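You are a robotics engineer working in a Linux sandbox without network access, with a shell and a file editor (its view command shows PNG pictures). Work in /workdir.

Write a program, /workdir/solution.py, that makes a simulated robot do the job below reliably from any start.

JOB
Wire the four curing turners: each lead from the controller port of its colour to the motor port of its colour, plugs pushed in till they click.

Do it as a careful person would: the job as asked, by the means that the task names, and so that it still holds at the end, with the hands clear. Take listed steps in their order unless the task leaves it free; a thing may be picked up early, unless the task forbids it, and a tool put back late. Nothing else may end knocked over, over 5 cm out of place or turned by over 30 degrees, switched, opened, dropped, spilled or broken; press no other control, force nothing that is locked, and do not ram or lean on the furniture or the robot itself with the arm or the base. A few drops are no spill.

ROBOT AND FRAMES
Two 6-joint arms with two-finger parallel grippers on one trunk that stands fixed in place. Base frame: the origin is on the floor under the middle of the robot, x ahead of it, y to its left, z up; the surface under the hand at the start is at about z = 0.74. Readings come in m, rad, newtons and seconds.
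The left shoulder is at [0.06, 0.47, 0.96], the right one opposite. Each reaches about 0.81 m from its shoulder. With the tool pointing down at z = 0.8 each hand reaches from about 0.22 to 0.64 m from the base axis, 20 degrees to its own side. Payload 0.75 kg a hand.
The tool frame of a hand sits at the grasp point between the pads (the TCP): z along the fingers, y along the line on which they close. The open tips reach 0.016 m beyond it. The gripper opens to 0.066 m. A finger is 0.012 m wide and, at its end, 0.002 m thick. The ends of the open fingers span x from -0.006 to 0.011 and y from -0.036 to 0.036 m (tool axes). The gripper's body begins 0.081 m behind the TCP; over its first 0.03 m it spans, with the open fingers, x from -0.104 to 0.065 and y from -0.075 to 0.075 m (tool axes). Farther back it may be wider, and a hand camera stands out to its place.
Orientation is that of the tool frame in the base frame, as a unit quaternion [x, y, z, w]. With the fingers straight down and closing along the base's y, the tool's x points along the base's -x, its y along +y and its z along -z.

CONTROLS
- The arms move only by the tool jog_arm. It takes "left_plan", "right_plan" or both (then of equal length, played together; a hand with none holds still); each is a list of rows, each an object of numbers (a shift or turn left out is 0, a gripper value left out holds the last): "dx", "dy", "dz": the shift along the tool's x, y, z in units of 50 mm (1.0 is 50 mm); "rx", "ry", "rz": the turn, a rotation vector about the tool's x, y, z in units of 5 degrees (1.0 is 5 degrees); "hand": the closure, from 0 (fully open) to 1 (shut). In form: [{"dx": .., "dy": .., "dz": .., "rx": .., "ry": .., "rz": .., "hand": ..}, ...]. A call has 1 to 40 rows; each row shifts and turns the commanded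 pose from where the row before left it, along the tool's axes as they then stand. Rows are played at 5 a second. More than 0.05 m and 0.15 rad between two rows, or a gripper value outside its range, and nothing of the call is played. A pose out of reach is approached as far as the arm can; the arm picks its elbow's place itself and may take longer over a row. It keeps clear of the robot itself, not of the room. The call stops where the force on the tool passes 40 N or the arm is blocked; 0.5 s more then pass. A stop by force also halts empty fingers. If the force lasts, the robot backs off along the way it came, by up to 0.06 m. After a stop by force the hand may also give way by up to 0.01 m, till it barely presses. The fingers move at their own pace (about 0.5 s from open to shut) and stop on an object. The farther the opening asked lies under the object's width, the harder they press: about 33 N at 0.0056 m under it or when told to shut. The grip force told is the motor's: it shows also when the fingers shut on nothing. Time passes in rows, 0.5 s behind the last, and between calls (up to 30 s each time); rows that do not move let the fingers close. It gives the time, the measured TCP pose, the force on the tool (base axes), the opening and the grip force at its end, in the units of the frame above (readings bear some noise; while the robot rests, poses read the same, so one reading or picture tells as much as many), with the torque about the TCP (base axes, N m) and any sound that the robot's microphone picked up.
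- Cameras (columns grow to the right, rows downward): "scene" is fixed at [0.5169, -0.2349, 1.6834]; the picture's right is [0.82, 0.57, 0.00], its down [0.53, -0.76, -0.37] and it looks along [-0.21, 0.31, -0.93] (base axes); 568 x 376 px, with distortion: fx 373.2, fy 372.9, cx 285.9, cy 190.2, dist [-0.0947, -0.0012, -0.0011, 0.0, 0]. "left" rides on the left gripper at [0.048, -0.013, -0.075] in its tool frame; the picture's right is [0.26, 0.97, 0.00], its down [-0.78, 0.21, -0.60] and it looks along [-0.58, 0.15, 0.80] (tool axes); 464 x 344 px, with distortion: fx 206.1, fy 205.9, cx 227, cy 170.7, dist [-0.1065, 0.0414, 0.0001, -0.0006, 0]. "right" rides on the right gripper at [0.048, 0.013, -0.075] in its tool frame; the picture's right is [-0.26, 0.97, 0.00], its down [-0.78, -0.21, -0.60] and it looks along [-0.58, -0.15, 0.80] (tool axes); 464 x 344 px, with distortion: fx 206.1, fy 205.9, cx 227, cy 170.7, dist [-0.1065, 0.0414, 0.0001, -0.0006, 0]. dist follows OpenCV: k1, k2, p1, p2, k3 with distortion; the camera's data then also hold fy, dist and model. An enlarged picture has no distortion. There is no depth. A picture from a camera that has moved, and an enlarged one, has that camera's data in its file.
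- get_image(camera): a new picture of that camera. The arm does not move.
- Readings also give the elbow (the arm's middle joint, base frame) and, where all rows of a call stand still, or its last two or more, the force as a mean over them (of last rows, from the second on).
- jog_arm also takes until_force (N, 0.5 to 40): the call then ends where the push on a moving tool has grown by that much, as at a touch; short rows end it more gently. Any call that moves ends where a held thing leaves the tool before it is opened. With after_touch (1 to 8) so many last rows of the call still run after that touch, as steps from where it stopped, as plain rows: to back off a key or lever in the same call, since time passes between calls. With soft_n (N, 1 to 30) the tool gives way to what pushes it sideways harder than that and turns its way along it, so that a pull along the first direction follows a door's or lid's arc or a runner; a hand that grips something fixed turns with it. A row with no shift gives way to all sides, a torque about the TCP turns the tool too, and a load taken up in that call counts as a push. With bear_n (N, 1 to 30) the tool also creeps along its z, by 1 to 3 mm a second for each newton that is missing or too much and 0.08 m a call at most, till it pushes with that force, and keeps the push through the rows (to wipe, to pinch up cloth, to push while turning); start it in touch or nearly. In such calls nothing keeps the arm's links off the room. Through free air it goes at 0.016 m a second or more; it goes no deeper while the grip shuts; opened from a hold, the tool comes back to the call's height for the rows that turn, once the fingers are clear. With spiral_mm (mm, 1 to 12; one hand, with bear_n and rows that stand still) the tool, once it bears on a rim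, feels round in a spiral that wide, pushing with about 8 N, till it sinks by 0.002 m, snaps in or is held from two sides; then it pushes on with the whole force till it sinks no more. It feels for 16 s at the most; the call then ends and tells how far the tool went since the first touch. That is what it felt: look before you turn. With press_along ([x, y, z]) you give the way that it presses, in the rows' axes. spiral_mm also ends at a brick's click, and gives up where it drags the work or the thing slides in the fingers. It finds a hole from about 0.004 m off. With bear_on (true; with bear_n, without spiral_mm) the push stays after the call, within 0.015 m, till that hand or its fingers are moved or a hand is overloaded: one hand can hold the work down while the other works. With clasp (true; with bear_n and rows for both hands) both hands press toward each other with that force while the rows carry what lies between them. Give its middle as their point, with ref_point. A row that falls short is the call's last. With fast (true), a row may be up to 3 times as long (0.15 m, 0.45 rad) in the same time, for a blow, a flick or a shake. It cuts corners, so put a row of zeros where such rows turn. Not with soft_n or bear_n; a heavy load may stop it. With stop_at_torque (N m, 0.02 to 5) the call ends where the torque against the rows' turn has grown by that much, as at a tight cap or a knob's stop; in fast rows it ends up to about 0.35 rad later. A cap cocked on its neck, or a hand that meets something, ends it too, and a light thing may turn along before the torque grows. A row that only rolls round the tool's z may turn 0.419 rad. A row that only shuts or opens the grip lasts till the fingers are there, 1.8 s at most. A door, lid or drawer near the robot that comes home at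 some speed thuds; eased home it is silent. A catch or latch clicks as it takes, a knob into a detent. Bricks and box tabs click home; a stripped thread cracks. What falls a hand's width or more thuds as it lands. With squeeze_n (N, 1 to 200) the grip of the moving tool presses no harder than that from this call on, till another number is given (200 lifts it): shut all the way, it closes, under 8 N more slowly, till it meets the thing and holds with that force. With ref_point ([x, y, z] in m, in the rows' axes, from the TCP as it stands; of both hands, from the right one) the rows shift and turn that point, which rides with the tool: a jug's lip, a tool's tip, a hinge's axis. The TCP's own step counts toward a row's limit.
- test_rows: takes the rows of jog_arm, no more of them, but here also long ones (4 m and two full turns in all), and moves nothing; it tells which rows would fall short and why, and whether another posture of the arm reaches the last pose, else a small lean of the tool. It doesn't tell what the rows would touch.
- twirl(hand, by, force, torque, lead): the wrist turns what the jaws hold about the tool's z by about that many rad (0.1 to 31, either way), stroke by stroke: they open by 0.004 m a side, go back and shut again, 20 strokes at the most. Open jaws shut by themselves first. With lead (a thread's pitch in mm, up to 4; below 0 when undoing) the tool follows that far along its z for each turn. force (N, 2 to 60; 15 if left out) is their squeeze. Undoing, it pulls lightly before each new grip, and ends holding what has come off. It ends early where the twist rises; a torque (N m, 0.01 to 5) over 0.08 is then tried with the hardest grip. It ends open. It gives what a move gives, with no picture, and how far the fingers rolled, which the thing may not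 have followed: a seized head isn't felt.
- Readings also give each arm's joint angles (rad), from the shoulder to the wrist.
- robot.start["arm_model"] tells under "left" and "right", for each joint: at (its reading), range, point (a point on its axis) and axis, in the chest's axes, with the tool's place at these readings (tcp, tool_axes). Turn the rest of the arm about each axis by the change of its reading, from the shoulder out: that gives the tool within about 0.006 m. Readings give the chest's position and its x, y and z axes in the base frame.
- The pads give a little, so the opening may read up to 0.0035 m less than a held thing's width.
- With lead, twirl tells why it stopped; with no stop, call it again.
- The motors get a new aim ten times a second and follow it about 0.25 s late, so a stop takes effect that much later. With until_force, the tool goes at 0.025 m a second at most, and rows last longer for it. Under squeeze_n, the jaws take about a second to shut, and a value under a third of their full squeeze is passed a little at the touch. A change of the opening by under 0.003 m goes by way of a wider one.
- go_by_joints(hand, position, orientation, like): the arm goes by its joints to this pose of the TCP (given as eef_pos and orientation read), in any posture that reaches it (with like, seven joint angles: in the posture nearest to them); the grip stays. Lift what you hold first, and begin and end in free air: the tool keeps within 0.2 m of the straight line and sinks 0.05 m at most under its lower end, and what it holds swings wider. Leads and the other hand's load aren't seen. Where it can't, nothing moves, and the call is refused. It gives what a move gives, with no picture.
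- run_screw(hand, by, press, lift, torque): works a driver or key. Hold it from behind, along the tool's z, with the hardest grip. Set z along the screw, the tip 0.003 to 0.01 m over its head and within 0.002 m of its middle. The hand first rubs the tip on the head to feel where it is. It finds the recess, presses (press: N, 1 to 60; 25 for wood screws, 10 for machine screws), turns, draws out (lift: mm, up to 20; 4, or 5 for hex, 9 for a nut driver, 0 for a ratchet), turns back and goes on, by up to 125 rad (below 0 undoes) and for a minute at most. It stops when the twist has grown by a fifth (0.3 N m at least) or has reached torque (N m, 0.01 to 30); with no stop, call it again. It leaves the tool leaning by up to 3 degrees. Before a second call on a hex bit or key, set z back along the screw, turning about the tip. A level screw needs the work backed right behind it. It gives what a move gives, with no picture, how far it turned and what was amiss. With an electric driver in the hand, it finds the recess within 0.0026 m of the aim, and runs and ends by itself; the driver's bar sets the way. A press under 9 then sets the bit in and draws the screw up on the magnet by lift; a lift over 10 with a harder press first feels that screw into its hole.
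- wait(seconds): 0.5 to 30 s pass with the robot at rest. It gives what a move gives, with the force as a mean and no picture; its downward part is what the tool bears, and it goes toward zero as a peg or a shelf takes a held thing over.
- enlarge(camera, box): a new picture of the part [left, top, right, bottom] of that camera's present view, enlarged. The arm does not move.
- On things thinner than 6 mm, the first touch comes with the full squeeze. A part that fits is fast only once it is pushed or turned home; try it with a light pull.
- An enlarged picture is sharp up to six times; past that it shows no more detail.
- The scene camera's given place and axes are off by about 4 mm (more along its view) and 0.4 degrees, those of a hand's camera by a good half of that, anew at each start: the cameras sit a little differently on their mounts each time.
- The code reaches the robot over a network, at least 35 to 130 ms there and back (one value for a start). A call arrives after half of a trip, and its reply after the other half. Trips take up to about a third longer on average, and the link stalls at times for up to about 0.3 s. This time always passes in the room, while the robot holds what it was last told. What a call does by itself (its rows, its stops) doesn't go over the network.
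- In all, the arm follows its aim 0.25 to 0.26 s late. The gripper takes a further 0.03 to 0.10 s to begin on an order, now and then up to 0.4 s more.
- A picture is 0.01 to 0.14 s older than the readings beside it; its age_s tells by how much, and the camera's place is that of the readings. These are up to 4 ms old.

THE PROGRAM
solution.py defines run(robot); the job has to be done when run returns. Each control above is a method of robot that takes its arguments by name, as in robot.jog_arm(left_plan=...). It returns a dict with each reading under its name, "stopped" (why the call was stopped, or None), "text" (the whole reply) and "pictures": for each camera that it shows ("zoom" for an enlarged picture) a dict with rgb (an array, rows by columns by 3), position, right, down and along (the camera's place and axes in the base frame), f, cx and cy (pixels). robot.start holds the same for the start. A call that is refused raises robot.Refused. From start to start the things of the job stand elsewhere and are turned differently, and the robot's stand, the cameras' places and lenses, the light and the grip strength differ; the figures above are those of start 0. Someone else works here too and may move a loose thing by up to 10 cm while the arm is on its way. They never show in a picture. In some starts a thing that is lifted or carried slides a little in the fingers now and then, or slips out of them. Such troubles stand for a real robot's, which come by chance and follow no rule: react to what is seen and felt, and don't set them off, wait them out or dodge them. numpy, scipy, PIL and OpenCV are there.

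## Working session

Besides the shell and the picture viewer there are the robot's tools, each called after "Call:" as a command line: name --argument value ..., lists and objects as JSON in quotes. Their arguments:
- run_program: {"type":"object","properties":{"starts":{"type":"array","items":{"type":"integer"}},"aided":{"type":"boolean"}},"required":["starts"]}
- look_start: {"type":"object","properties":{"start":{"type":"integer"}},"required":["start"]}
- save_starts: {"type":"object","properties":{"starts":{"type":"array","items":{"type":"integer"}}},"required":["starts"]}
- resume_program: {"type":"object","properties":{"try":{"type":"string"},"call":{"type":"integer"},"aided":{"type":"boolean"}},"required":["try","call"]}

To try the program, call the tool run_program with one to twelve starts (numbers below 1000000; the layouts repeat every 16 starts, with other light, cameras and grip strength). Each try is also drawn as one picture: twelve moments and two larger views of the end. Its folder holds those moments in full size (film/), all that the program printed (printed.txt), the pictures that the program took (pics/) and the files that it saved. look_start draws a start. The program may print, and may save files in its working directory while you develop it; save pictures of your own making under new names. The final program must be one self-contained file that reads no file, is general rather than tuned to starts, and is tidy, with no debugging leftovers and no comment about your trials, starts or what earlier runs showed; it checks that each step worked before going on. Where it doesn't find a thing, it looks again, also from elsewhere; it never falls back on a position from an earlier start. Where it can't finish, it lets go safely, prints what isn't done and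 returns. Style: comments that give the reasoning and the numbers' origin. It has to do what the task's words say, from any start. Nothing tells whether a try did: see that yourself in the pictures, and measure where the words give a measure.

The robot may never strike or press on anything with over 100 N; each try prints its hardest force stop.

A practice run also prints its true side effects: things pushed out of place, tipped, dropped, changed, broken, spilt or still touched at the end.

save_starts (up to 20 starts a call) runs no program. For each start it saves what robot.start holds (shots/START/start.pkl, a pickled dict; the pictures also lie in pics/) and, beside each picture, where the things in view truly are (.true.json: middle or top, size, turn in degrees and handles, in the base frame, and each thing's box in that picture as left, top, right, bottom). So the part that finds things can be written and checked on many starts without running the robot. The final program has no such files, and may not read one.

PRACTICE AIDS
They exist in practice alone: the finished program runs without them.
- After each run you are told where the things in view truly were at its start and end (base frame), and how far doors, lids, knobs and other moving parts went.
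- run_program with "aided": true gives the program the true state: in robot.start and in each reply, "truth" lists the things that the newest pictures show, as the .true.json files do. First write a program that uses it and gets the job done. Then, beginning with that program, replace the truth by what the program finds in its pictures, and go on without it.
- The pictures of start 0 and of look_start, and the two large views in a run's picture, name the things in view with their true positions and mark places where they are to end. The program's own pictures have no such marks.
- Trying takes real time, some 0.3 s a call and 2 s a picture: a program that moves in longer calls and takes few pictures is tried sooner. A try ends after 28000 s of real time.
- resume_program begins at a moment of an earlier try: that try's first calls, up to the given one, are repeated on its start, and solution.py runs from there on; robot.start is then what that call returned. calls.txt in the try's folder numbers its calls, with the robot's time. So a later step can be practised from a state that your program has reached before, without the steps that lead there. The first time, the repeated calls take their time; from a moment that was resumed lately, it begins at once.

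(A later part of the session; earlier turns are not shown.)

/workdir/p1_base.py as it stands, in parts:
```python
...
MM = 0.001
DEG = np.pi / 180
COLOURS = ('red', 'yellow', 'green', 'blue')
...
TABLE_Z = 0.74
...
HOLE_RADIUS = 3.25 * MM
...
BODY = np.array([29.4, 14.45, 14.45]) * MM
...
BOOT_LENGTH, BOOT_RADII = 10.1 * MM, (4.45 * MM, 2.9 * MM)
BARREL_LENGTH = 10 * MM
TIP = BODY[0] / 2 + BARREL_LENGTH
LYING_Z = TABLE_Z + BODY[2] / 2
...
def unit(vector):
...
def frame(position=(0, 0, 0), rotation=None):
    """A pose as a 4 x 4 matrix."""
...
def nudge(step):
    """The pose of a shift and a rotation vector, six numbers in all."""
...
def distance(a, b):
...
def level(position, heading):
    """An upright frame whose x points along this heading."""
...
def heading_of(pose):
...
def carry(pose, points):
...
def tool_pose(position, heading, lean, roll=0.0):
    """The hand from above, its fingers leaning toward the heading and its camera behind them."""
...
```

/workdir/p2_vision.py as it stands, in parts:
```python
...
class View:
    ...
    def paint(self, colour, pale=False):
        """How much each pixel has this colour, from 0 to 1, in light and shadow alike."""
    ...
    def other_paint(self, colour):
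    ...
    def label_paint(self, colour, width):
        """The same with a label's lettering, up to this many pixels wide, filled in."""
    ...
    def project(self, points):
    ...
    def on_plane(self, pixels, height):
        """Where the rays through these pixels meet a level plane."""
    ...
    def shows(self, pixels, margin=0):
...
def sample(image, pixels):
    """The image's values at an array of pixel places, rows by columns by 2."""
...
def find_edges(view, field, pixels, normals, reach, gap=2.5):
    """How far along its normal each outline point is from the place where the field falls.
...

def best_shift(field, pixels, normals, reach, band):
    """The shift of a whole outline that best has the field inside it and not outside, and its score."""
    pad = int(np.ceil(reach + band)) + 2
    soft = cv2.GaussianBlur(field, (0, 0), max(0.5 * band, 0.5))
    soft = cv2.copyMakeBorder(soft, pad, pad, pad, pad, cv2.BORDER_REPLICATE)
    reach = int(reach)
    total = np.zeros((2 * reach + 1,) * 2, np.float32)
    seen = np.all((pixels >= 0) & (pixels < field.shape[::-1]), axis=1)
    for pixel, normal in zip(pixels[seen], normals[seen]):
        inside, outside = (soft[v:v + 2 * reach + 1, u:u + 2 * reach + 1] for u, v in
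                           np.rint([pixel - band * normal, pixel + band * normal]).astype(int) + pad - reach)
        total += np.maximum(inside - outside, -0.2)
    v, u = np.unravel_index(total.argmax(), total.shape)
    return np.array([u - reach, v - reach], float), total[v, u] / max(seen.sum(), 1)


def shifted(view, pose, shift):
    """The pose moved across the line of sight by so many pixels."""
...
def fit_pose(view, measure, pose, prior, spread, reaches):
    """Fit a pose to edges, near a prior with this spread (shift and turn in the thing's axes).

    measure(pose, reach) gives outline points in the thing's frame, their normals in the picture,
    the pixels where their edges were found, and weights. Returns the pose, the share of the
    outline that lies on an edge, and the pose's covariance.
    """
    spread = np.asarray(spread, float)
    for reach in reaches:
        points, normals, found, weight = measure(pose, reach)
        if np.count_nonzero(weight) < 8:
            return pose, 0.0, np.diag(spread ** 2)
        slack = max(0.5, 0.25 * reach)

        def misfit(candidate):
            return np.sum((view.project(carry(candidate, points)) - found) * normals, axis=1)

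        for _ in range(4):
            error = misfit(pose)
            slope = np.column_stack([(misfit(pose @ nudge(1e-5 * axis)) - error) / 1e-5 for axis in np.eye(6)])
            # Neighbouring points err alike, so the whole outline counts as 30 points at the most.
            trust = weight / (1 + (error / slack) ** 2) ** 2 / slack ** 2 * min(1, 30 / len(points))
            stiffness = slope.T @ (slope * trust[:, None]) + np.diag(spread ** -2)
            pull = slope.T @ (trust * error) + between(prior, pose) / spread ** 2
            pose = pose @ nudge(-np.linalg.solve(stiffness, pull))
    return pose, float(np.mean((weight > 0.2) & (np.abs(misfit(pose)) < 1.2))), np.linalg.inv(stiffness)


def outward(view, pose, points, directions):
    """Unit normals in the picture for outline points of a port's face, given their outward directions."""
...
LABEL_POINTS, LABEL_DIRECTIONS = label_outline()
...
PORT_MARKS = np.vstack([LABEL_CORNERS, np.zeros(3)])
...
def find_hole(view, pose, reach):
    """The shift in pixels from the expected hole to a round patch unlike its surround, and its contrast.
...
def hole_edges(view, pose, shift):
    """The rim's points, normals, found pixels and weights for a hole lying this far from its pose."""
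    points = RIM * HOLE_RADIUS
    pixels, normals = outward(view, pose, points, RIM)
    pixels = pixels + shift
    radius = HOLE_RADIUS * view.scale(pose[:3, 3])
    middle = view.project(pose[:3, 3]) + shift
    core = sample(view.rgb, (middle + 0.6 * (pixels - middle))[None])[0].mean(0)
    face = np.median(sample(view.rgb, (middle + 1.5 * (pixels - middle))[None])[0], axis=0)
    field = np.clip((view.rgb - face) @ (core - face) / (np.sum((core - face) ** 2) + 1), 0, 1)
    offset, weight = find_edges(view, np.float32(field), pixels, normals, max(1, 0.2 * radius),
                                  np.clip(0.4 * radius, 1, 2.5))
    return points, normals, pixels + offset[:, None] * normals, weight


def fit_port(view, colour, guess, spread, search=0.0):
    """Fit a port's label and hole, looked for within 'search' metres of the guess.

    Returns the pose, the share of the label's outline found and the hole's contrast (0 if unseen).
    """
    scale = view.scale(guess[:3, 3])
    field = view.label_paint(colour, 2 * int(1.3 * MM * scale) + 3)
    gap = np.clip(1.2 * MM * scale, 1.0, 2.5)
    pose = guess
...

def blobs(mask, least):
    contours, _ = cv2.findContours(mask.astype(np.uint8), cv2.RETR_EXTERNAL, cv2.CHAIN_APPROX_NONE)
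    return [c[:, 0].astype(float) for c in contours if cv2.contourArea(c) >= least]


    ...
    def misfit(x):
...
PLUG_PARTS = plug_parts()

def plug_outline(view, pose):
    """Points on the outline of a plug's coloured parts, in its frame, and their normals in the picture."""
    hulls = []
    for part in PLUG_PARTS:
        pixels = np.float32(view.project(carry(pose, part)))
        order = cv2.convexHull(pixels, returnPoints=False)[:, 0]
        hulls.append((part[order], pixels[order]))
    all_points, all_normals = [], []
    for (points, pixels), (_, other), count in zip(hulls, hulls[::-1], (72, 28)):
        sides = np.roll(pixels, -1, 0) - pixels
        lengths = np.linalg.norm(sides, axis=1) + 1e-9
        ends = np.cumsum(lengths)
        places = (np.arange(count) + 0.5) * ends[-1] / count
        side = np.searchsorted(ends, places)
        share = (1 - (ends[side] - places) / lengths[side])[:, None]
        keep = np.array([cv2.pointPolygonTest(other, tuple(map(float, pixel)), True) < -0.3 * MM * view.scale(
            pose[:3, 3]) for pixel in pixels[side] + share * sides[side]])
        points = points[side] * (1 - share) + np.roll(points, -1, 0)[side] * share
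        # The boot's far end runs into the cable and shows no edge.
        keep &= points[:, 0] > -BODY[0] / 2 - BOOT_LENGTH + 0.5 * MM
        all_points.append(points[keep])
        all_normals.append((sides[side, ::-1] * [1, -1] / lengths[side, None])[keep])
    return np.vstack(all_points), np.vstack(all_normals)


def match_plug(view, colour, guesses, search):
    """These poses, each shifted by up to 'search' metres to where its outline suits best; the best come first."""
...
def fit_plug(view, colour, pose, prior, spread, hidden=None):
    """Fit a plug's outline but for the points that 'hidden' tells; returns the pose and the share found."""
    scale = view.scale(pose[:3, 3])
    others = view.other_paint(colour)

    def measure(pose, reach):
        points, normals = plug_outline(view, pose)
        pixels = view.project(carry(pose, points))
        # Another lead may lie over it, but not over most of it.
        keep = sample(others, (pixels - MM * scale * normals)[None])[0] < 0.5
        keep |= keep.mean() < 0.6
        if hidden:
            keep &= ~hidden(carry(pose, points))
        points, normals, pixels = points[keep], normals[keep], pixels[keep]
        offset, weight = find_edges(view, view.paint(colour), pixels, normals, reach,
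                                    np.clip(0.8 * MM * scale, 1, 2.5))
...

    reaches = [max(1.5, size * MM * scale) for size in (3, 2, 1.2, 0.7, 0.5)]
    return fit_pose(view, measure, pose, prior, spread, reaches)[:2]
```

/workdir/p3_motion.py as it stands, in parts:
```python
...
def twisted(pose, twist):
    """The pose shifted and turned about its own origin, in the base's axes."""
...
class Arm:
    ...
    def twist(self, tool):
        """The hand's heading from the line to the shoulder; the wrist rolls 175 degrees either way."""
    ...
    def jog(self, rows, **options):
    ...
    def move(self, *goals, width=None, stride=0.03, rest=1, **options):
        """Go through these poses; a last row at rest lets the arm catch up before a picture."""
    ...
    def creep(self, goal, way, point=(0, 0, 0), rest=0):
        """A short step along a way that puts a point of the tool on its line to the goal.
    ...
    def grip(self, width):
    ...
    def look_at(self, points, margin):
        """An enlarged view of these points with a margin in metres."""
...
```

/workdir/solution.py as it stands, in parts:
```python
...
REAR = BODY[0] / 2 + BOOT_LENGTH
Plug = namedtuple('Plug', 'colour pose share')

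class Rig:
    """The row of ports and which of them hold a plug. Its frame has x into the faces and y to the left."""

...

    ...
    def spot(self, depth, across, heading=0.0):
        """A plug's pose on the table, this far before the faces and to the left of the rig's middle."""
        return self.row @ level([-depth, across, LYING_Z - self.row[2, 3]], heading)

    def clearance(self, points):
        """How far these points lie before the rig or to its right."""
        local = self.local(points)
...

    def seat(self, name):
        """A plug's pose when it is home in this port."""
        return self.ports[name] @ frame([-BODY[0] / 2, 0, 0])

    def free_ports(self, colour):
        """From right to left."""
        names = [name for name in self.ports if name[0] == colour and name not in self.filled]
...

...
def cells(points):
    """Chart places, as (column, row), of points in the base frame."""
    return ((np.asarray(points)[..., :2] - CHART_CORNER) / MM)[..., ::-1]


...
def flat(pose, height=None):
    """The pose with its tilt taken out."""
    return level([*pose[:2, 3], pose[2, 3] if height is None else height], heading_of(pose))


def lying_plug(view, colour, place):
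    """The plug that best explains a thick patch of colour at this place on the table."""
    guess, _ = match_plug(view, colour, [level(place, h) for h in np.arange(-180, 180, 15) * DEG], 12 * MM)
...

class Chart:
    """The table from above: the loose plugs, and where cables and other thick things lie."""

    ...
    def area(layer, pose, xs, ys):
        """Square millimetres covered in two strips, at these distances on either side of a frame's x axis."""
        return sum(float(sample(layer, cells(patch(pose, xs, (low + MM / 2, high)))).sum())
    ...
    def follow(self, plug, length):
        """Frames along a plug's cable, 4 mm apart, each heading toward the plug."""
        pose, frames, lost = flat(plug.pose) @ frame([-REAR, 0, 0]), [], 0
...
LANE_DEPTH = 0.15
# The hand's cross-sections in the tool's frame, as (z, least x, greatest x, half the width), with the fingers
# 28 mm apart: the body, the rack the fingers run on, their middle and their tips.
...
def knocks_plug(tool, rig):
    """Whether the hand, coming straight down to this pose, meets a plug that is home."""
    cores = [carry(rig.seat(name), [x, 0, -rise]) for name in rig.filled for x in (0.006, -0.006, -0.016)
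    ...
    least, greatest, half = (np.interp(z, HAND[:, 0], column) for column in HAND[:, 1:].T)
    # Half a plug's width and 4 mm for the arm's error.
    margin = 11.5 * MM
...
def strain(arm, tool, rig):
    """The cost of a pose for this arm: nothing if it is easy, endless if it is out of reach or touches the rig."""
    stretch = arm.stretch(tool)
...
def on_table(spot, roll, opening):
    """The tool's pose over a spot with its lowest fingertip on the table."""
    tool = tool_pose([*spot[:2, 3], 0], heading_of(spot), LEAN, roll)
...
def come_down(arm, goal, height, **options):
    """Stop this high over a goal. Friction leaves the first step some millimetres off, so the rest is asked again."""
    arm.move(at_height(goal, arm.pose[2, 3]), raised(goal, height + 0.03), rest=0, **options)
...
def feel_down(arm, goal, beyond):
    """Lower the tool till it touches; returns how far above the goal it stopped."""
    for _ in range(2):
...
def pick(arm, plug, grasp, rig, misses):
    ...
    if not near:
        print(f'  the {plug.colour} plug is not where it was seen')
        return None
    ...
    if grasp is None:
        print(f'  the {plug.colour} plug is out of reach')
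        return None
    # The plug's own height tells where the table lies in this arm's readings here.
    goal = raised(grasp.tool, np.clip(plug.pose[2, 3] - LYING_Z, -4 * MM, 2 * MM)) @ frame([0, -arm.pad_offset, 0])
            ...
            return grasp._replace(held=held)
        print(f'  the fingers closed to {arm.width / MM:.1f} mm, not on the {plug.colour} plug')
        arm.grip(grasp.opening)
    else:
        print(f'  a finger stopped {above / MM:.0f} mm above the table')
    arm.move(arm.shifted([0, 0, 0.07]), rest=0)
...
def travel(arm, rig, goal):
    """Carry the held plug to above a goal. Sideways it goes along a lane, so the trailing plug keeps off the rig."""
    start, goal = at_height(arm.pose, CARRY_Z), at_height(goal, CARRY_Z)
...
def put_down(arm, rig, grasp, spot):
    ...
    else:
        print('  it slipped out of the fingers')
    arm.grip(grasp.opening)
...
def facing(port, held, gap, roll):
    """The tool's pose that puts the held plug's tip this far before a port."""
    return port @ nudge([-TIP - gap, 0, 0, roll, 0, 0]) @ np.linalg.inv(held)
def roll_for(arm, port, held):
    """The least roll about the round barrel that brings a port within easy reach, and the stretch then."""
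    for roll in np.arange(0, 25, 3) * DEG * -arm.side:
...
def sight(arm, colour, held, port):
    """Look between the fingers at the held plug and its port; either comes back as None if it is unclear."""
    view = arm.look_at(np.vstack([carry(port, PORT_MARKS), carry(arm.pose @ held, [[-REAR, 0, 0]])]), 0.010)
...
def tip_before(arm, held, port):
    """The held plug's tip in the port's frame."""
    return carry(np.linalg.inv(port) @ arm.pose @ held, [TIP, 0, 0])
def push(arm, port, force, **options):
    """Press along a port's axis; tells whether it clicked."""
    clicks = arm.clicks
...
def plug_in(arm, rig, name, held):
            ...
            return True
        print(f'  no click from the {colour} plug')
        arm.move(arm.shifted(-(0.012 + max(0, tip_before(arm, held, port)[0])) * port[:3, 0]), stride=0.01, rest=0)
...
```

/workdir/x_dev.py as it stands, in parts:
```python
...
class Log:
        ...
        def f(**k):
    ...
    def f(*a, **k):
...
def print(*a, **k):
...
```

```bash
cd /workdir; mkdir -p old; cp p[1-6]_*.py old/
python3 - <<'E'
s=open('/workdir/p2_vision.py').read()
old=s[s.index('def fit_port('):s.index('def blobs')]
new='''def fit_port(view, colour, guess, spread, search=0.0, with_hole=True):
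    """Fit a port's label and hole, looked for within 'search' metres of the guess.

    Returns the pose, the share of the label's outline found and the hole's contrast (0 if unseen).
    """
    scale = view.scale(guess[:3, 3])
    field = view.label_paint(colour, 2 * int(1.3 * MM * scale) + 3)
    gap = np.clip(1.2 * MM * scale, 1.0, 2.5)
    pose = guess
    if search:
        shift, _ = best_shift(field, *outward(view, pose, LABEL_POINTS, LABEL_DIRECTIONS),
                              search * scale, max(1.0, 1.2 * MM * scale))
        pose = shifted(view, pose, shift)

    def label(pose, reach):
        pixels, normals = outward(view, pose, LABEL_POINTS, LABEL_DIRECTIONS)
        offset, weight = find_edges(view, field, pixels, normals, reach, gap)
        return LABEL_POINTS, normals, pixels + offset[:, None] * normals, weight

    reaches = [max(1.5, size * MM * scale) for size in (2.5, 1.5, 0.8, 0.4)]
    pose, share = fit_pose(view, label, pose, guess, spread, reaches)
    if not with_hole or not view.shows(view.project(pose[:3, 3]), HOLE_RADIUS * scale):
        return pose, share, 0.0
    shift, contrast = find_hole(view, pose, max(3.0, 2.5 * MM * scale))
    if contrast < 0.05:
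        return pose, share, 0.0
    hole = hole_edges(view, pose, shift)

    def both(pose, reach):
        return [np.concatenate(pair) for pair in zip(label(pose, reach), hole)]

    pose, _ = fit_pose(view, both, pose, guess, spread, [max(reaches[0], 4 * np.linalg.norm(shift)), 3, 1.5])
    return pose, share, contrast


'''
s=s.replace(old,new)
s=s.replace('''Returns the pose, the share of the
    outline that lies on an edge, and the pose's covariance.''','''Returns the pose and the share of the
    outline that lies on an edge.''')
s=s.replace("return pose, 0.0, np.diag(spread ** 2)","return pose, 0.0")
s=s.replace("(np.abs(misfit(pose)) < 1.2))), np.linalg.inv(stiffness)","(np.abs(misfit(pose)) < 1.2)))")
s=s.replace("return fit_pose(view, measure, pose, prior, spread, reaches)[:2]","return fit_pose(view, measure, pose, prior, spread, reaches)")
s=s.replace("""max(1, 0.2 * radius),
                                  np.clip""","""max(1, 0.2 * radius),
                                np.clip""")
s=s.replace('''def best_shift(''','''def best_shift(''')
s=s.replace('''def plug_outline(view, pose):''','''def tipped(pose, pitch=0.0, roll=0.0):
    """A plug's pose with its nose tipped down, then rolled about the barrel."""
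    return pose @ nudge([0, 0, 0, 0, pitch, 0]) @ nudge([0, 0, 0, roll, 0, 0])


def plug_outline(view, pose):''')
open('/workdir/p2_vision.py','w').write(s)
E
cat > p4_table.py <<'E'
# ---------------------------------------------------------------- the rig and the table

# The chart's cells are 1 mm; it spans the table before the ports and to the right of the rig.
CHART_CORNER, CHART_CELLS = np.array([0.17, -0.85]), (530, 1350)
CABLE_RADIUS = 2.25 * MM
CABLE_LENGTH = 0.32
REAR = BODY[0] / 2 + BOOT_LENGTH
# 'share' is how much of its outline was seen; 0 stands for a plug supposed where its cable goes out of sight.
Plug = namedtuple('Plug', 'colour pose share')


class Rig:
    """The row of ports and which of them hold a plug. Its frame has x into the faces and y to the left."""

    def __init__(self, ports):
        self.ports, self.filled = ports, set()
        self.row = level(np.mean([port[:3, 3] for port in ports.values()], axis=0),
                         np.mean([heading_of(port) for port in ports.values()]))
        # A motor's foot reaches 45 mm beyond its port.
        self.right_end = min(map(self.across, ports.values())) - 0.045

    def local(self, points):
        return (points - self.row[:3, 3]) @ self.row[:3, :3]

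    def across(self, pose):
        return self.local(pose[:3, 3])[1]

    def spot(self, depth, across, heading=0.0):
        """A plug's pose on the table, this far before the faces and to the left of the rig's middle."""
        return self.row @ level([-depth, across, LYING_Z - self.row[2, 3]], heading)

    def clearance(self, points):
        """How far these points lie before the rig or to its right."""
        local = self.local(points)
        return np.maximum(-local[..., 0], self.right_end - local[..., 1])

    def seat(self, name):
        """A plug's pose when it is home in this port."""
        return self.ports[name] @ frame([-BODY[0] / 2, 0, 0])

    def seats(self, colour):
        return [self.seat(name) for name in self.filled if name[0] == colour]

    def free_ports(self, colour):
        """From right to left."""
        names = [name for name in self.ports if name[0] == colour and name not in self.filled]
        return sorted(names, key=lambda name: self.across(self.ports[name]))


def cells(points):
    """Chart places, as (column, row), of points in the base frame."""
    return ((np.asarray(points)[..., :2] - CHART_CORNER) / MM)[..., ::-1]


def patch(pose, xs, ys):
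    """A level grid of points in this frame, 1 mm apart, over these ranges of its x and y."""
    x, y = np.meshgrid(np.arange(*xs, MM), np.arange(*ys, MM), indexing='ij')
    return carry(pose, np.stack([x, y, 0 * x], -1))


def stamp(image, project, pose, value, margin):
    """Fill a plug's shape in an image, with a margin in pixels."""
    for part in PLUG_PARTS:
        hull = np.int32(np.rint(cv2.convexHull(np.float32(project(carry(pose, part))))))
        cv2.fillConvexPoly(image, hull, value)
        cv2.polylines(image, [hull], True, value, int(2 * margin) + 1)


def flat(pose, height=None):
    """The pose with its tilt taken out."""
    return level([*pose[:2, 3], pose[2, 3] if height is None else height], heading_of(pose))


def lying_plug(view, colour, place):
    """The plug that best explains a thick patch of colour at this place on the table."""
    guesses = match_plug(view, colour, [level(place, h) for h in np.arange(-180, 180, 15) * DEG], 12 * MM)
    # Only the boot tells its front from its back, so the best guess that points the other way is tried too.
    ways = [guesses[0], next(guess for guess in guesses if guess[:3, 0] @ guesses[0][:3, 0] < -0.9)]
    best = Plug(colour, guesses[0], 0.0)
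    # It lies flat, or else across a cable, or on an edge because its own cable is twisted.
    for roll, guess in product([None, 0, 30 * DEG, -30 * DEG], ways):
        if best.share > 0.88 or (roll is not None and best.share < 0.25):
            break
        prior = frame(view.on_plane(view.project(guess[:3, 3]), LYING_Z + 4 * MM * (roll is not None)), guess[:3, :3])
        if roll is None:
            # The arm's height is known to some millimetres only.
            pose, share = fit_plug(view, colour, prior, prior, [0.01, 0.01, 0.003, 3 * DEG, 4 * DEG, 15 * DEG])
        else:
            prior = tipped(prior, roll=roll)
            pose, share = fit_plug(view, colour, prior, prior, [0.01, 0.01, 0.006, 15 * DEG, 12 * DEG, 15 * DEG])
            share -= 0.08
        if share > best.share:
            best = Plug(colour, pose, share)
    return best


class Chart:
    """The table from above: the loose plugs, and where cables and other thick things lie."""

    def __init__(self, views, rig):
        self.rig, self.plugs = rig, []
        self.cables, self.lumps = ({colour: np.zeros(CHART_CELLS, np.float32) for colour in COLOURS} for _ in range(2))
        for view in views:
            self.add(view)
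        for plug in self.plugs:
            # What another view shows of a known plug, some millimetres off, is not a second thing.
            stamp(self.lumps[plug.colour], cells, plug.pose, 0, 12)
        self.solid = np.max(list(self.lumps.values()), axis=0)
        for plug in self.plugs:
            stamp(self.solid, cells, plug.pose, 1, 0)
        self.any_cable = np.max(list(self.cables.values()), axis=0)

    def add(self, view):
        corners = cells(view.on_plane(view.size * np.array([[0, 0], [0, 1], [1, 0], [1, 1]]), TABLE_Z))
        low = np.clip(corners.min(0)[::-1], 0, np.array(CHART_CELLS) - 20).astype(int)
        high = np.clip(corners.max(0)[::-1], low + 20, CHART_CELLS).astype(int)
        window = np.s_[low[0]:high[0], low[1]:high[1]]
        grid = patch(frame([*CHART_CORNER, LYING_Z]), *np.column_stack([low, high - 0.5]) * MM)
        pixels, cable_pixels = (view.project(grid - [0, 0, sink]) for sink in (0, BODY[2] / 2 - CABLE_RADIUS))
        seen = view.shows(pixels) & (self.rig.clearance(grid) > 2 * MM)
        for colour in COLOURS:
            rest = view.paint(colour).copy()
            for seat in self.rig.seats(colour):
                if view.shows(view.project(seat[:3, 3]), -60):
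                    stamp(rest, view.project, seat, 0, 5 * MM * view.scale(seat[:3, 3]))
            mask = np.uint8((sample(rest, pixels) > 0.5) & seen)
            # A cable that lies over a plug is counted as part of it.
            covered = sample(view.other_paint(colour), pixels) > 0.1
            mask |= cv2.morphologyEx(mask, cv2.MORPH_CLOSE, np.ones((9, 9))) & covered
            thickness = cv2.distanceTransform(mask, cv2.DIST_L2, 5)
            # A body is 14.5 mm thick; two cables side by side make 9 mm.
            for _ in range(6 if self.rig.free_ports(colour) else 0):
                cell = np.unravel_index(thickness.argmax(), thickness.shape)
                if thickness[cell] < 4.5:
                    break
                cv2.circle(thickness, (int(cell[1]), int(cell[0])), 12, 0, -1)
                plug = lying_plug(view, colour, grid[cell])
                if plug.share > 0.55 and self.rig.clearance(plug.pose[:3, 3]) > 4 * MM:
                    self.keep(plug)
                    stamp(rest, view.project, plug.pose, 0, 1.5 * MM * view.scale(plug.pose[:3, 3]))
                    stamp(thickness, lambda points: cells(points) - low[::-1], plug.pose, 0, 2)
            lumps = cv2.morphologyEx(sample(rest, pixels) * seen, cv2.MORPH_OPEN, np.ones((10, 10)))
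            for layer, found in ((self.cables[colour], sample(rest, cable_pixels) * seen), (self.lumps[colour], lumps)):
                layer[window] = np.maximum(layer[window], found)

    def keep(self, plug):
        """Two views of one plug disagree by less than its length; the clearer one counts."""
        twins = [p for p in self.plugs if p.colour == plug.colour and distance(p.pose, plug.pose) < 15 * MM]
        if all(plug.share > twin.share for twin in twins):
            self.plugs = [p for p in self.plugs if not any(p is twin for twin in twins)] + [plug]

    def loose(self, colour):
        """A lead's plugs, one for each of its free ports at the most, from right to left."""
        wanted = len(self.rig.free_ports(colour))
        plugs = sorted((p for p in self.plugs if p.colour == colour), key=lambda p: -p.share)[:wanted]
        if len(plugs) < wanted:
            plugs += self.hidden_end(colour, self.rig.seats(colour) + [p.pose for p in plugs])
        return sorted(plugs, key=lambda p: self.rig.across(p.pose))

    def hidden_end(self, colour, known):
        """A list with the plug supposed at the cable's far end from the known plug, or an empty one."""
        # Widened, the cable runs on under those that cross it.
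        track = cv2.dilate(np.uint8(self.cables[colour] > 0.3), np.ones((9, 9)))[::3, ::3]
        if not track.any():
            return []
        start = cells(carry(known[0], [-REAR, 0, 0])) / 3 if known else np.median(np.argwhere(track), axis=0)[::-1]
        reached = cv2.circle(np.zeros_like(track), tuple(map(int, start)), 15, 1, -1) & track
        fronts = []
        while (front := cv2.dilate(reached, np.ones((3, 3))) & track & ~reached).any():
            fronts.append(CHART_CORNER + np.argwhere(front) * 3 * MM)
            reached |= front
        if len(fronts) < 10:
            return []
        end = fronts[-1][0]
        last, earlier = (f[np.linalg.norm(f - end, axis=1) < 0.04].mean(0) for f in (fronts[-2], fronts[-8]))
        pose = level([*last, LYING_Z], np.arctan2(*(last - earlier)[::-1])) @ frame([REAR, 0, 0])
        return [Plug(colour, pose, 0.0)]

    @staticmethod
    def area(layer, pose, xs, ys):
        """Square millimetres covered in two strips, at these distances on either side of a frame's x axis."""
        return sum(float(sample(layer, cells(patch(pose, xs, (low + MM / 2, high)))).sum())
                   for low, high in (ys, (-ys[1], -ys[0])))

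    def clutter(self, colour):
        """What a plug of this lead should not be laid on."""
        layers = [layer * (0.3 if other == colour else 1) for other, layer in self.cables.items()]
        return np.max(layers + [3 * self.solid], axis=0)

    def follow(self, plug, length):
        """Frames along a plug's cable, 4 mm apart, each heading toward the plug."""
        pose, frames, lost = flat(plug.pose) @ frame([-REAR, 0, 0]), [], 0
        turns = np.array([0, 8, -8, 16, -16, 26, -26]) * DEG
        for _ in range(int(length / (4 * MM))):
            options = [pose @ level([0, 0, 0], turn) for turn in turns]
            cover = [self.area(self.cables[plug.colour], o, (-13 * MM, -3 * MM), (0, 2 * MM)) / 40 - 0.3 * abs(t)
                     for o, t in zip(options, turns)]
            # Another cable may hide it for some steps.
            lost = lost + 1 if max(cover) < 0.3 else 0
            if lost > 6:
                break
            pose = options[int(np.argmax(cover))] @ frame([-4 * MM, 0, 0])
            frames.append((pose, not lost))
        return [(4 * MM * (i + 1), pose) for i, (pose, seen) in enumerate(frames) if seen]
E
cat > p5_hands.py <<'E'
# ---------------------------------------------------------------- taking hold

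# Leaning, the hand keeps its body off the rig and its wrist nearer to the shoulder.
LEAN = 22 * DEG
# The arm is straight at 0.605 m from shoulder to wrist, and steers the worse the nearer it comes to that.
EASY_STRETCH, FULL_STRETCH = 0.55, 0.585
RIG_TOP = 0.84
CARRY_Z = 0.88
LANE_DEPTH = 0.15
# The hand's cross-sections in the tool's frame, as (z, least x, greatest x, half the width), with the fingers
# 28 mm apart: the body, the rack the fingers run on, their middle and their tips.
HAND = np.array([[-0.11, -0.104, 0.065, 0.075], [-0.081, -0.03, 0.03, 0.075],
                 [-0.04, -0.015, 0.02, 0.04], [0.016, -0.006, 0.011, 0.016]])
HAND_CORNERS = np.array([[x, side * y, z] for z, *xs, y in HAND for x in xs for side in (-1, 1)]
                        + [[x, side * 0.035, -0.081] for x in (-0.104, 0.065) for side in (-1, 1)])
# 'spot' lies under the TCP, 'cable' is how far behind the plug its cable is pinched (0 for a hold on the body).
Grasp = namedtuple('Grasp', 'cost spot roll opening cable')


def on_table(spot, roll=0.0, opening=0.0, lean=LEAN):
    """The tool's pose over a spot with its lowest fingertip on the table."""
    tool = tool_pose([*spot[:2, 3], 0], heading_of(spot), lean, roll)
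    tips = [[x, y, 0.016] for x in (-0.006, 0.011) for y in (-opening / 2, opening / 2)]
    tool[2, 3] = TABLE_Z - carry(tool, tips)[:, 2].min()
    return tool


# How a plug is meant to sit in the hand, in the tool's frame.
USUAL_HOLD = np.linalg.inv(on_table(frame([-4 * MM, 0, 0]))) @ frame([0, 0, LYING_Z])


def pitch_in_hand(held):
    """How far the plug's nose is tipped down from the usual."""
    return -np.arcsin(held[:3, 0] @ USUAL_HOLD[:3, 2])


def fit_to_push(held):
    """Whether the pads have enough of the plug's body, and their tips will stay off the port's face."""
    fingertip, pad = carry(np.linalg.inv(held), [[-0.006, 0, 0.016], [0.002, 0, 0.01]])
    return (held[:3, 0] @ USUAL_HOLD[:3, 0] > np.cos(16 * DEG) and fingertip[0] < BODY[0] / 2 - 1.5 * MM
            and pad[0] > -BODY[0] / 2 + 3 * MM and fingertip[2] < 2 * MM)


def knocks_plug(tool, rig):
    """Whether the hand, coming straight down to this pose, meets a plug that is home."""
    cores = [carry(rig.seat(name), [x, 0, -rise]) for name in rig.filled for x in (0.006, -0.006, -0.016)
             for rise in (0, 0.015, 0.03)]
    x, y, z = carry(np.linalg.inv(tool), np.reshape(cores, (-1, 3))).T
    least, greatest, half = (np.interp(z, HAND[:, 0], column) for column in HAND[:, 1:].T)
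    # Half a plug's width and 4 mm for the arm's error.
    margin = 11.5 * MM
    return np.any((z < 0.016 + margin) & (x > least - margin) & (x < greatest + margin) & (np.abs(y) < half + margin))


def strain(arm, tool, rig):
    """The cost of a pose for this arm: nothing if it is easy, endless if it is out of reach or touches the rig."""
    stretch = arm.stretch(tool)
    if stretch > FULL_STRETCH or abs(arm.twist(tool)) > 155 * DEG:
        return np.inf
    corners = carry(tool, HAND_CORNERS)
    # The robot's deck ends at x = 0.15.
    if (corners[:, 0].min() < 0.17 or np.any((rig.clearance(corners) < 12 * MM) & (corners[:, 2] < RIG_TOP + 5 * MM))
            or knocks_plug(tool, rig)):
        return np.inf
    return 0.5 * max(0, stretch - EASY_STRETCH) / (FULL_STRETCH - EASY_STRETCH)


def holds(plug, chart):
    """Places for the fingers round a plug or its cable, each with the cost of what lies in their way."""
    foreign = np.max([layer for colour, layer in chart.cables.items() if colour != plug.colour], axis=0)
    # The leaning fingers cover about 10 mm to either side of the TCP, and 6 mm outward from the pads.
    span = (-10 * MM, 10 * MM)
    for along, opening in product((-4, 1, -9, 10, -16) if plug.share else (), (28 * MM, 22 * MM)):
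        spot = flat(plug.pose) @ frame([along * MM, 0, 0])
        flanks = (9.5 * MM, opening / 2 + 6 * MM)
        cost = (chart.area(chart.solid, spot, span, flanks) / 8 + chart.area(foreign, spot, span, (0, 6 * MM)) / 10
                + chart.area(chart.any_cable, spot, span, flanks) / 250
                + 0.01 * abs(along + 4) + 0.3 * (opening < 25 * MM))
        # Only a hold near the middle is fit for pushing; any other costs a further move.
        yield Grasp(cost + 2 * (not -10 < along < 2), spot, 0.0, opening, 0.0)
    for cable, spot in chart.follow(plug, 0.14)[2::2]:
        opening = 16 * MM
        cost = (chart.area(chart.solid, spot, span, (0, opening / 2 + 6 * MM)) / 8
                + chart.area(foreign, spot, span, (0, opening / 2 + 3 * MM)) / 15
                + chart.area(chart.cables[plug.colour], spot, span, (6 * MM, opening / 2 + 3 * MM)) / 30)
        # The farther from the plug, the less it is known where the plug will come to lie.
        yield Grasp(cost + 3.5 + 12 * cable, spot @ frame([-3 * MM, 0, 0]), 0.0, opening, cable)


def best_grasp(arm, plug, chart, misses):
    """This arm's cheapest grasp of a plug, or None; the places of earlier misses are shunned."""
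    best = None
    for hold in holds(plug, chart):
        missed = sum(np.linalg.norm((miss - hold.spot)[:2, 3]) < 16 * MM for miss in misses)
        for turn, roll in product((0, np.pi), np.array([0, 12, -12]) * DEG):
            cost = hold.cost + 2 * missed + 0.6 * bool(roll) + bool(turn) * (0.5 if hold.cable else 2.5)
            if best and cost > best.cost:
                continue
            spot = hold.spot @ level([0, 0, 0], turn)
            cost += strain(arm, on_table(spot, roll, hold.opening), chart.rig)
            if cost < (best.cost if best else np.inf):
                best = hold._replace(cost=cost, spot=spot, roll=roll)
    return best


def raised(pose, height):
    return frame([0, 0, height]) @ pose


def at_height(pose, z):
    return raised(pose, z - pose[2, 3])


def hover(arm, tool, point, width):
    """Go to where the camera has a point in clear view, with the hand turned as in this pose."""
    # From 0.1 m up the camera sees the 0.12 m of table ahead of the fingers.
    pose = frame([*point[:2], tool[2, 3] + 0.10] + 0.055 * unit(tool[:3, 0] * [1, 1, 0]), tool[:3, :3])
    way = [raised(pose, 0.04), pose] if arm.pose[2, 3] > pose[2, 3] + 0.04 else [pose]
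    arm.move(*way, width=width, stride=0.04, rest=2)


def look_closely(arm, plug, grasp, rig, misses):
    """See a plug and its cable from near and choose the grasp anew; returns plug, grasp and chart, or None."""
    for _ in range(2):
        behind = carry(plug.pose, [-0.012, 0, 0])
        hover(arm, on_table(grasp.spot, grasp.roll), (grasp.spot[:3, 3] + behind) / 2, grasp.opening)
        chart = Chart([arm.look_at([behind, carry(plug.pose, [-0.06, 0, 0]), grasp.spot[:3, 3]], 0.05)], rig)
        near = [p for p in chart.plugs if p.colour == plug.colour and distance(p.pose, plug.pose) < 0.035]
        if near:
            plug = min(near, key=lambda p: distance(p.pose, plug.pose))
        elif not plug.share or any(distance(miss, grasp.spot) < 0.02 for miss in misses):
            plug = plug._replace(share=0.0)
        else:
            print(f'  the {plug.colour} plug is not where it was seen')
            return None
        planned, grasp = grasp, best_grasp(arm, plug, chart, misses)
        if grasp is None:
            print(f'  the {plug.colour} plug is out of reach')
            return None
        # A cable that hangs above the table seems to lie elsewhere, unless the camera looks along it.
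        if distance(grasp.spot, planned.spot) < 0.03:
            break
    return plug, grasp, chart


def come_down(arm, goal, height, width):
    """Stop this high over a goal. Friction leaves the first step some millimetres off, so the rest is asked again."""
    top = max(arm.pose[2, 3], goal[2, 3] + height + 0.04)
    arm.move(at_height(arm.pose, top), at_height(goal, top), raised(goal, height + 0.03), rest=0, width=width)
    arm.move(raised(goal, height + 0.012), rest=0)
    for above in (0.004, 0.0):
        arm.creep(raised(goal, height + above), (0, 0, -1))
        if np.linalg.norm((arm.pose - goal)[:2, 3]) < 1.2 * MM:
            break


def feel_down(arm, goal, beyond):
    """Lower the tool till it touches; returns how far above the goal it stopped."""
    for _ in range(3):
        # A joint that turns round can pass for a touch, so a stop too high up is tried again.
        arm.move(arm.shifted([0, 0, goal[2, 3] - beyond - arm.pose[2, 3]]), stride=0.005, rest=0, until_force=6)
        if arm.pose[2, 3] - goal[2, 3] < 4 * MM:
            break
    return arm.pose[2, 3] - goal[2, 3]


def has_plug(arm):
    """The pads give, so a body reads 13.8 mm across its flats and up to 20 mm across its corners."""
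    return 0.0115 < arm.width < 0.0205


def has_cable(arm):
    return 0.001 < arm.width < 0.008


def close_on(arm, goal, opening):
    """Set the fingertips on the table and shut them; tells whether they got down."""
    come_down(arm, goal, 0.02, opening)
    above = feel_down(arm, goal, 8 * MM)
    if above > 8 * MM:
        print(f'  a finger stopped {above / MM:.0f} mm above the table')
        return False
    arm.move(arm.shifted([0, 0, 1.5 * MM]), rest=0)
    arm.grip(0)
    return True


def let_go(arm, opening):
    arm.grip(opening)
    arm.move(arm.shifted([0, 0, 0.07]), rest=0)


def held_plug(view, arm, colour, held):
    """The plug's pose in the hand, without its roll about the barrel, or None if it is unclear."""
    tool, expected = np.linalg.inv(arm.pose), arm.pose @ held

    def hidden(points):
        """The finger on the camera's side hides that flank, but for its rear."""
        flank = -arm.side * (carry(tool, points)[:, 1] - held[1, 3]) > arm.width / 2 - 2.5 * MM
        return flank & (carry(np.linalg.inv(expected), points)[:, 0] > -12 * MM)

    # A plug that stood on an edge is held across its corners, and the opening tells how far it is rolled.
    roll = np.interp(arm.width, [0.0145, 0.0175, 0.0195], np.array([0, 18, 40]) * DEG)
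    guesses = [tipped(expected, pitch, way) for pitch in np.arange(-36, 37, 6) * DEG for way in {roll, -roll}]
    # The pads fix its heading; it can slide between them and tip.
    spread = [0.004] * 3 + [DEG + roll / 3, 6 * DEG, DEG]
    fits = [fit_plug(view, colour, guess, frame(expected[:3, 3], guess[:3, :3]), spread, hidden)
            for guess in match_plug(view, colour, guesses, 7 * MM)[:3]]
    plug, share = max(fits, key=lambda fit: fit[1])
    if share < 0.55:
        return None
    plug = tool @ plug
    if share > 0.7:
        arm.pad_offset += 0.3 * (plug[1, 3] - arm.pad_offset)
    up = unit(np.cross(plug[:3, 0], held[:3, 1]))
    return frame(plug[:3, 3], np.column_stack([plug[:3, 0], np.cross(up, plug[:3, 0]), up]))


def grasp_pose(arm, plug, grasp, lean=LEAN):
    # The plug's own height tells where the table lies in this arm's readings here.
    rise = np.clip(plug.pose[2, 3] - LYING_Z, -3 * MM, 2 * MM)
    return raised(on_table(grasp.spot, grasp.roll, grasp.opening, lean), rise) @ frame([0, -arm.pad_offset, 0])


def pick(arm, plug, grasp, rig):
    """Take a plug up by its body; returns its pose in the hand, or None with the hand empty and above it."""
    held, lean = None, LEAN
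    for last in (False, True):
        if not close_on(arm, grasp_pose(arm, plug, grasp, lean), grasp.opening):
            break
        held = np.linalg.inv(on_table(grasp.spot, lean=lean)) @ flat(plug.pose, LYING_Z)
        held = tipped(frame([0, arm.pad_offset, 0]) @ held, LEAN - lean)
        seen = held_plug(arm.look_at(carry(arm.pose, held[:3, 3]), 0.035), arm, plug.colour, held)
        # Too wide a hold that doesn't show a rolled plug has caught a cable beside it.
        if not has_plug(arm) or (arm.width > 0.0155 and seen is None):
            print(f'  the fingers closed to {arm.width / MM:.1f} mm, not on the {plug.colour} plug')
            break
        held = held if seen is None else seen
        # A twisted cable can hold the plug's nose in the air; the hand then leans to match and grips anew.
        lean -= np.clip(pitch_in_hand(held), -20 * DEG, 20 * DEG) * (held[:3, 0] @ USUAL_HOLD[:3, 0] > 0)
        if last or abs(lean - LEAN) < 10 * DEG or strain(arm, grasp_pose(arm, plug, grasp, lean), rig) == np.inf:
            # A plug near the faces is drawn out from under the seated ones before it goes up.
            room = rig.clearance(carry(plug.pose, [[TIP, 0, 0], [-REAR, 0, 0]])).min()
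            back = rig.row[:3, 0] * min(0, room - 0.05)
            arm.move(arm.shifted(back + [0, 0, 0.006]), at_height(arm.shifted(back), CARRY_Z), rest=0)
            return held
        arm.grip(grasp.opening)
    let_go(arm, grasp.opening)
    return None


def draw_out(arm, plug, grasp, chart):
    """Pinch a cable and draw it over the table till its plug lies in the open; tells whether it had hold."""
    rig, tool = chart.rig, grasp_pose(arm, plug, grasp)
    clutter, away = chart.clutter(plug.colour), unit((grasp.spot - plug.pose)[:3, 3] * [1, 1, 0])

    def cost(shift):
        hand, spot = frame(shift) @ tool, frame(shift) @ flat(plug.pose)
        room = min(rig.clearance(spot[:3, 3]) - 0.09, spot[0, 3] - 0.29, 0.26 - rig.across(spot), 0)
        # A seated partner must not be pulled at; it comes out at 8 N.
        taut = sum(max(0, distance(hand, seat) - (CABLE_LENGTH - 0.04 - grasp.cable)) for seat in rig.seats(plug.colour))
        return (strain(arm, hand, rig) - 30 * room + 100 * taut + 1.5 * (1 - unit(shift) @ away)
                + chart.area(clutter, spot, (-0.03, 0.03), (0, 0.022)) / 200)

    shift = min((length * level([0, 0, 0], heading)[:3, 0] for length in (0.05, 0.08, 0.11)
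                 for heading in np.arange(0, 360, 20) * DEG), key=cost)
    gripped = cost(shift) < np.inf and close_on(arm, tool, grasp.opening) and has_cable(arm)
    if gripped:
        arm.move(arm.shifted([0, 0, 0.02]), arm.shifted(shift + [0, 0, 0.02]), arm.shifted(shift + [0, 0, 0.008]),
                 stride=0.012, rest=0)
    else:
        print(f'  no hold on the {plug.colour} cable')
    let_go(arm, grasp.opening)
    return gripped


def travel(arm, rig, goal):
    """Carry the held plug to above a goal. Sideways it goes along a lane, so the trailing plug keeps off the rig."""
    start, goal = at_height(arm.pose, CARRY_Z), at_height(goal, CARRY_Z)
    (start_x, start_y, _), (goal_x, goal_y, _) = rig.local(start[:3, 3]), rig.local(goal[:3, 3])
    way = [start, goal]
    if abs(goal_y - start_y) > 0.08:
        corners = ((start_x, 0.75 * start_y + 0.25 * goal_y), (goal_x, goal_y))
        way[1:1] = [at_height(frame(rig.spot(max(-x, LANE_DEPTH), y)[:3, 3], pose[:3, :3]), CARRY_Z)
                    for (x, y), pose in zip(corners, way)]
    arm.move(*way, stride=0.02, rest=0)


def laying(spot, held):
    """The tool's pose that lays the held plug on a spot; the hand follows its tilt only in part."""
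    pitch = pitch_in_hand(held) * np.sign(held[:3, 0] @ USUAL_HOLD[:3, 0])
    return spot @ np.linalg.inv(tipped(held, (np.clip(pitch, -20 * DEG, 12 * DEG) - pitch) * np.sign(
        held[:3, 0] @ USUAL_HOLD[:3, 0])))


def put_down(arm, rig, held, spot):
    goal = laying(spot, held)
    travel(arm, rig, goal)
    if has_plug(arm):
        arm.move(raised(goal, 0.025), stride=0.02, rest=0)
        arm.move(raised(goal, 0.015), rest=0)
        feel_down(arm, goal, 6 * MM)
    else:
        print('  it slipped out of the fingers')
    let_go(arm, 0.028)


# ---------------------------------------------------------------- plugging in

def facing(port, held, gap, roll):
    """The tool's pose that puts the held plug's tip this far before a port."""
    return port @ nudge([-TIP - gap, 0, 0, roll, 0, 0]) @ np.linalg.inv(held)


def roll_for(arm, port, held):
    """The least roll about the round barrel that brings a port within easy reach, and the stretch then."""
    for roll in np.arange(0, 25, 3) * DEG * -arm.side:
        stretch = arm.stretch(facing(port, held, -BARREL_LENGTH, roll))
        if stretch < EASY_STRETCH:
            break
    return roll, stretch


def can_push(arm, port, held):
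    return fit_to_push(held) and roll_for(arm, port, held)[1] < FULL_STRETCH


def sight(arm, colour, held, port):
    """Look between the fingers at the held plug and its port; either comes back as None if it is unclear."""
    view = arm.look_at(np.vstack([carry(port, PORT_MARKS), carry(arm.pose @ held, [[-REAR, 0, 0]])]), 0.012)
    seen, label, hole = fit_port(view, colour, port, [0.008] * 3 + [1.5 * DEG] * 3, 0.012)
    return held_plug(view, arm, colour, held), (seen if label > 0.35 and hole > 0.1 else None)


def tip_before(arm, held, port):
    """The held plug's tip in the port's frame."""
    return carry(np.linalg.inv(port) @ arm.pose @ held, [TIP, 0, 0])


def push(arm, port, force, **options):
    """Press along a port's axis; tells whether it clicked."""
    clicks = arm.clicks
    axis = [float(v) for v in arm.pose[:3, :3].T @ port[:3, 0]]
    arm.jog([{'dx': 0.0}] * 3, bear_n=force, press_along=axis, **options)
    return arm.clicks > clicks


def leave_plug(arm):
    arm.grip(0.027)
    arm.move(arm.shifted([0, 0, 0.03]), arm.shifted([-0.02, 0, 0.08]), rest=0)


def back_off(arm, held, port):
    arm.move(arm.shifted(-(0.015 + max(0, tip_before(arm, held, port)[0])) * port[:3, 0]), stride=0.01, rest=0)


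def line_up(arm, colour, held, port, roll):
    """Bring the plug's tip just before the hole, by sight; returns whether it is there, its hold and the port."""
    hole_seen = plug_seen = False
    for gap in (0.036, 0.022, 0.011):
        if gap > 0.02:
            arm.move(facing(port, held, gap, roll))
        else:
            arm.creep(facing(port, held, gap, roll), port[:3, 0], carry(held, [TIP, 0, 0]), rest=1)
        now, seen = sight(arm, colour, held, port)
        held, port = (held if now is None else now), (port if seen is None else seen)
        hole_seen, plug_seen = hole_seen or seen is not None, plug_seen or now is not None
        if not has_plug(arm) or not can_push(arm, port, held):
            return False, held, port
    if not (hole_seen and plug_seen):
        return False, held, port
    # The hole's funnel takes 2 mm of error.
    for gap in (0.007, 0.004, 0.003):
        arm.creep(facing(port, held, gap, roll), port[:3, 0], carry(held, [TIP, 0, 0]))
        tip = tip_before(arm, held, port)
        if tip[0] > -6 * MM and np.linalg.norm(tip[1:]) < 0.8 * MM:
            break
    return True, held, port


def plug_in(arm, rig, name, held):
    """Push the held plug into a port till it clicks, and let go; returns whether it did, and the last hold."""
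    colour, port = name[0], rig.ports[name]
    travel(arm, rig, facing(port, held, 0.05, roll_for(arm, port, held)[0]))
    for attempt in range(3):
        if not has_plug(arm) or not can_push(arm, port, held):
            break
        roll, _ = roll_for(arm, port, held)
        arm.move(facing(port, held, 0.05, roll), rest=0)
        lined_up, held, port = line_up(arm, colour, held, port, roll)
        if not lined_up:
            print(f'  the {colour} plug is not lined up with its hole')
            continue
        clicked = push(arm, port, 14 + 3 * attempt, spiral_mm=4 + attempt)
        tip = tip_before(arm, held, port)
        if not clicked and tip[0] > 4 * MM and np.linalg.norm(tip[1:]) < 4 * MM:
            # The barrel is in the hole but hasn't passed the catch.
            clicked = push(arm, port, 24)
        if clicked:
            leave_plug(arm)
            return True, held
        print(f'  no click from the {colour} plug')
        back_off(arm, held, port)
    arm.move(facing(port, USUAL_HOLD, 0.05, 0), rest=0)
    return False, held


def inspect(arm, rig, name):
    """Look at a port from near. Returns its pose as seen, and how far its plug stands out from home:
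    endless if the hole is empty, None if the picture doesn't tell."""
    colour, seat = name[0], rig.seat(name)
    hover(arm, seat @ np.linalg.inv(USUAL_HOLD), seat[:3, 3], 0.04)
    view = arm.look_at(np.vstack([carry(rig.ports[name], PORT_MARKS), carry(seat, [[-REAR, 0, 0]])]), 0.02)
    spread = [0.004] * 3 + [1.5 * DEG] * 3
    port, label, _ = fit_port(view, colour, rig.ports[name], spread, 0.012, with_hole=False)
    if label < 0.4:
        return rig.ports[name], None
    # In the hole a plug can only slide and roll.
    guesses = [port @ nudge([-BODY[0] / 2 - out, 0, 0, roll, 0, 0])
               for out in np.arange(0, 9, 2) * MM for roll in np.arange(-30, 46, 15) * DEG]
    guess = match_plug(view, colour, guesses, 0)[0]
    plug, share = fit_plug(view, colour, guess, guess, [0.004, 0.0007, 0.0003, 15 * DEG, 3 * DEG, 3 * DEG])
    if share > 0.6:
        return port, -carry(np.linalg.inv(port), plug[:3, 3])[0] - BODY[0] / 2
    return port, np.inf if find_hole(view, port, 2 * MM * view.scale(port[:3, 3]))[1] > 0.2 else None


def press_home(arm, port, out):
    """Grip a plug that stands out of its port and push; tells whether it clicked. If not, it is drawn out."""
    goal = facing(port, USUAL_HOLD, out - BARREL_LENGTH, roll_for(arm, port, USUAL_HOLD)[0])
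    come_down(arm, goal @ frame([0, -arm.pad_offset, 0]), 0, 0.026)
    arm.grip(0)
    if not has_plug(arm):
        leave_plug(arm)
        return False
    if push(arm, port, 22):
        leave_plug(arm)
        return True
    back_off(arm, USUAL_HOLD, port)
    return False
E
```

```text
(no output)
```

```bash
cd /workdir; wc -l p*_*.py; tail -25 p5_hands.py; grep -n "def tipped\|with_hole" p2_vision.py; tail -8 p4_table.py; diff old/p6_job.py p6_job.py && echo p6 unchanged
```

```text
   86 p1_base.py
  402 p2_vision.py
  264 p3_motion.py
  204 p4_table.py
  440 p5_hands.py
  173 p6_job.py
 1569 total
    if label < 0.4:
        return rig.ports[name], None
    # In the hole a plug can only slide and roll.
    guesses = [port @ nudge([-BODY[0] / 2 - out, 0, 0, roll, 0, 0])
               for out in np.arange(0, 9, 2) * MM for roll in np.arange(-30, 46, 15) * DEG]
    guess = match_plug(view, colour, guesses, 0)[0]
    plug, share = fit_plug(view, colour, guess, guess, [0.004, 0.0007, 0.0003, 15 * DEG, 3 * DEG, 3 * DEG])
    if share > 0.6:
        return port, -carry(np.linalg.inv(port), plug[:3, 3])[0] - BODY[0] / 2
    return port, np.inf if find_hole(view, port, 2 * MM * view.scale(port[:3, 3]))[1] > 0.2 else None


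def press_home(arm, port, out):
    """Grip a plug that stands out of its port and push; tells whether it clicked. If not, it is drawn out."""
    goal = facing(port, USUAL_HOLD, out - BARREL_LENGTH, roll_for(arm, port, USUAL_HOLD)[0])
    come_down(arm, goal @ frame([0, -arm.pad_offset, 0]), 0, 0.026)
    arm.grip(0)
    if not has_plug(arm):
        leave_plug(arm)
        return False
    if push(arm, port, 22):
        leave_plug(arm)
        return True
    back_off(arm, USUAL_HOLD, port)
    return False
232:def fit_port(view, colour, guess, spread, search=0.0, with_hole=True):
253:    if not with_hole or not view.shows(view.project(pose[:3, 3]), HOLE_RADIUS * scale):
340:def tipped(pose, pitch=0.0, roll=0.0):
                     for o, t in zip(options, turns)]
            # Another cable may hide it for some steps.
            lost = lost + 1 if max(cover) < 0.3 else 0
            if lost > 6:
                break
            pose = options[int(np.argmax(cover))] @ frame([-4 * MM, 0, 0])
            frames.append((pose, not lost))
        return [(4 * MM * (i + 1), pose) for i, (pose, seen) in enumerate(frames) if seen]
p6 unchanged
```

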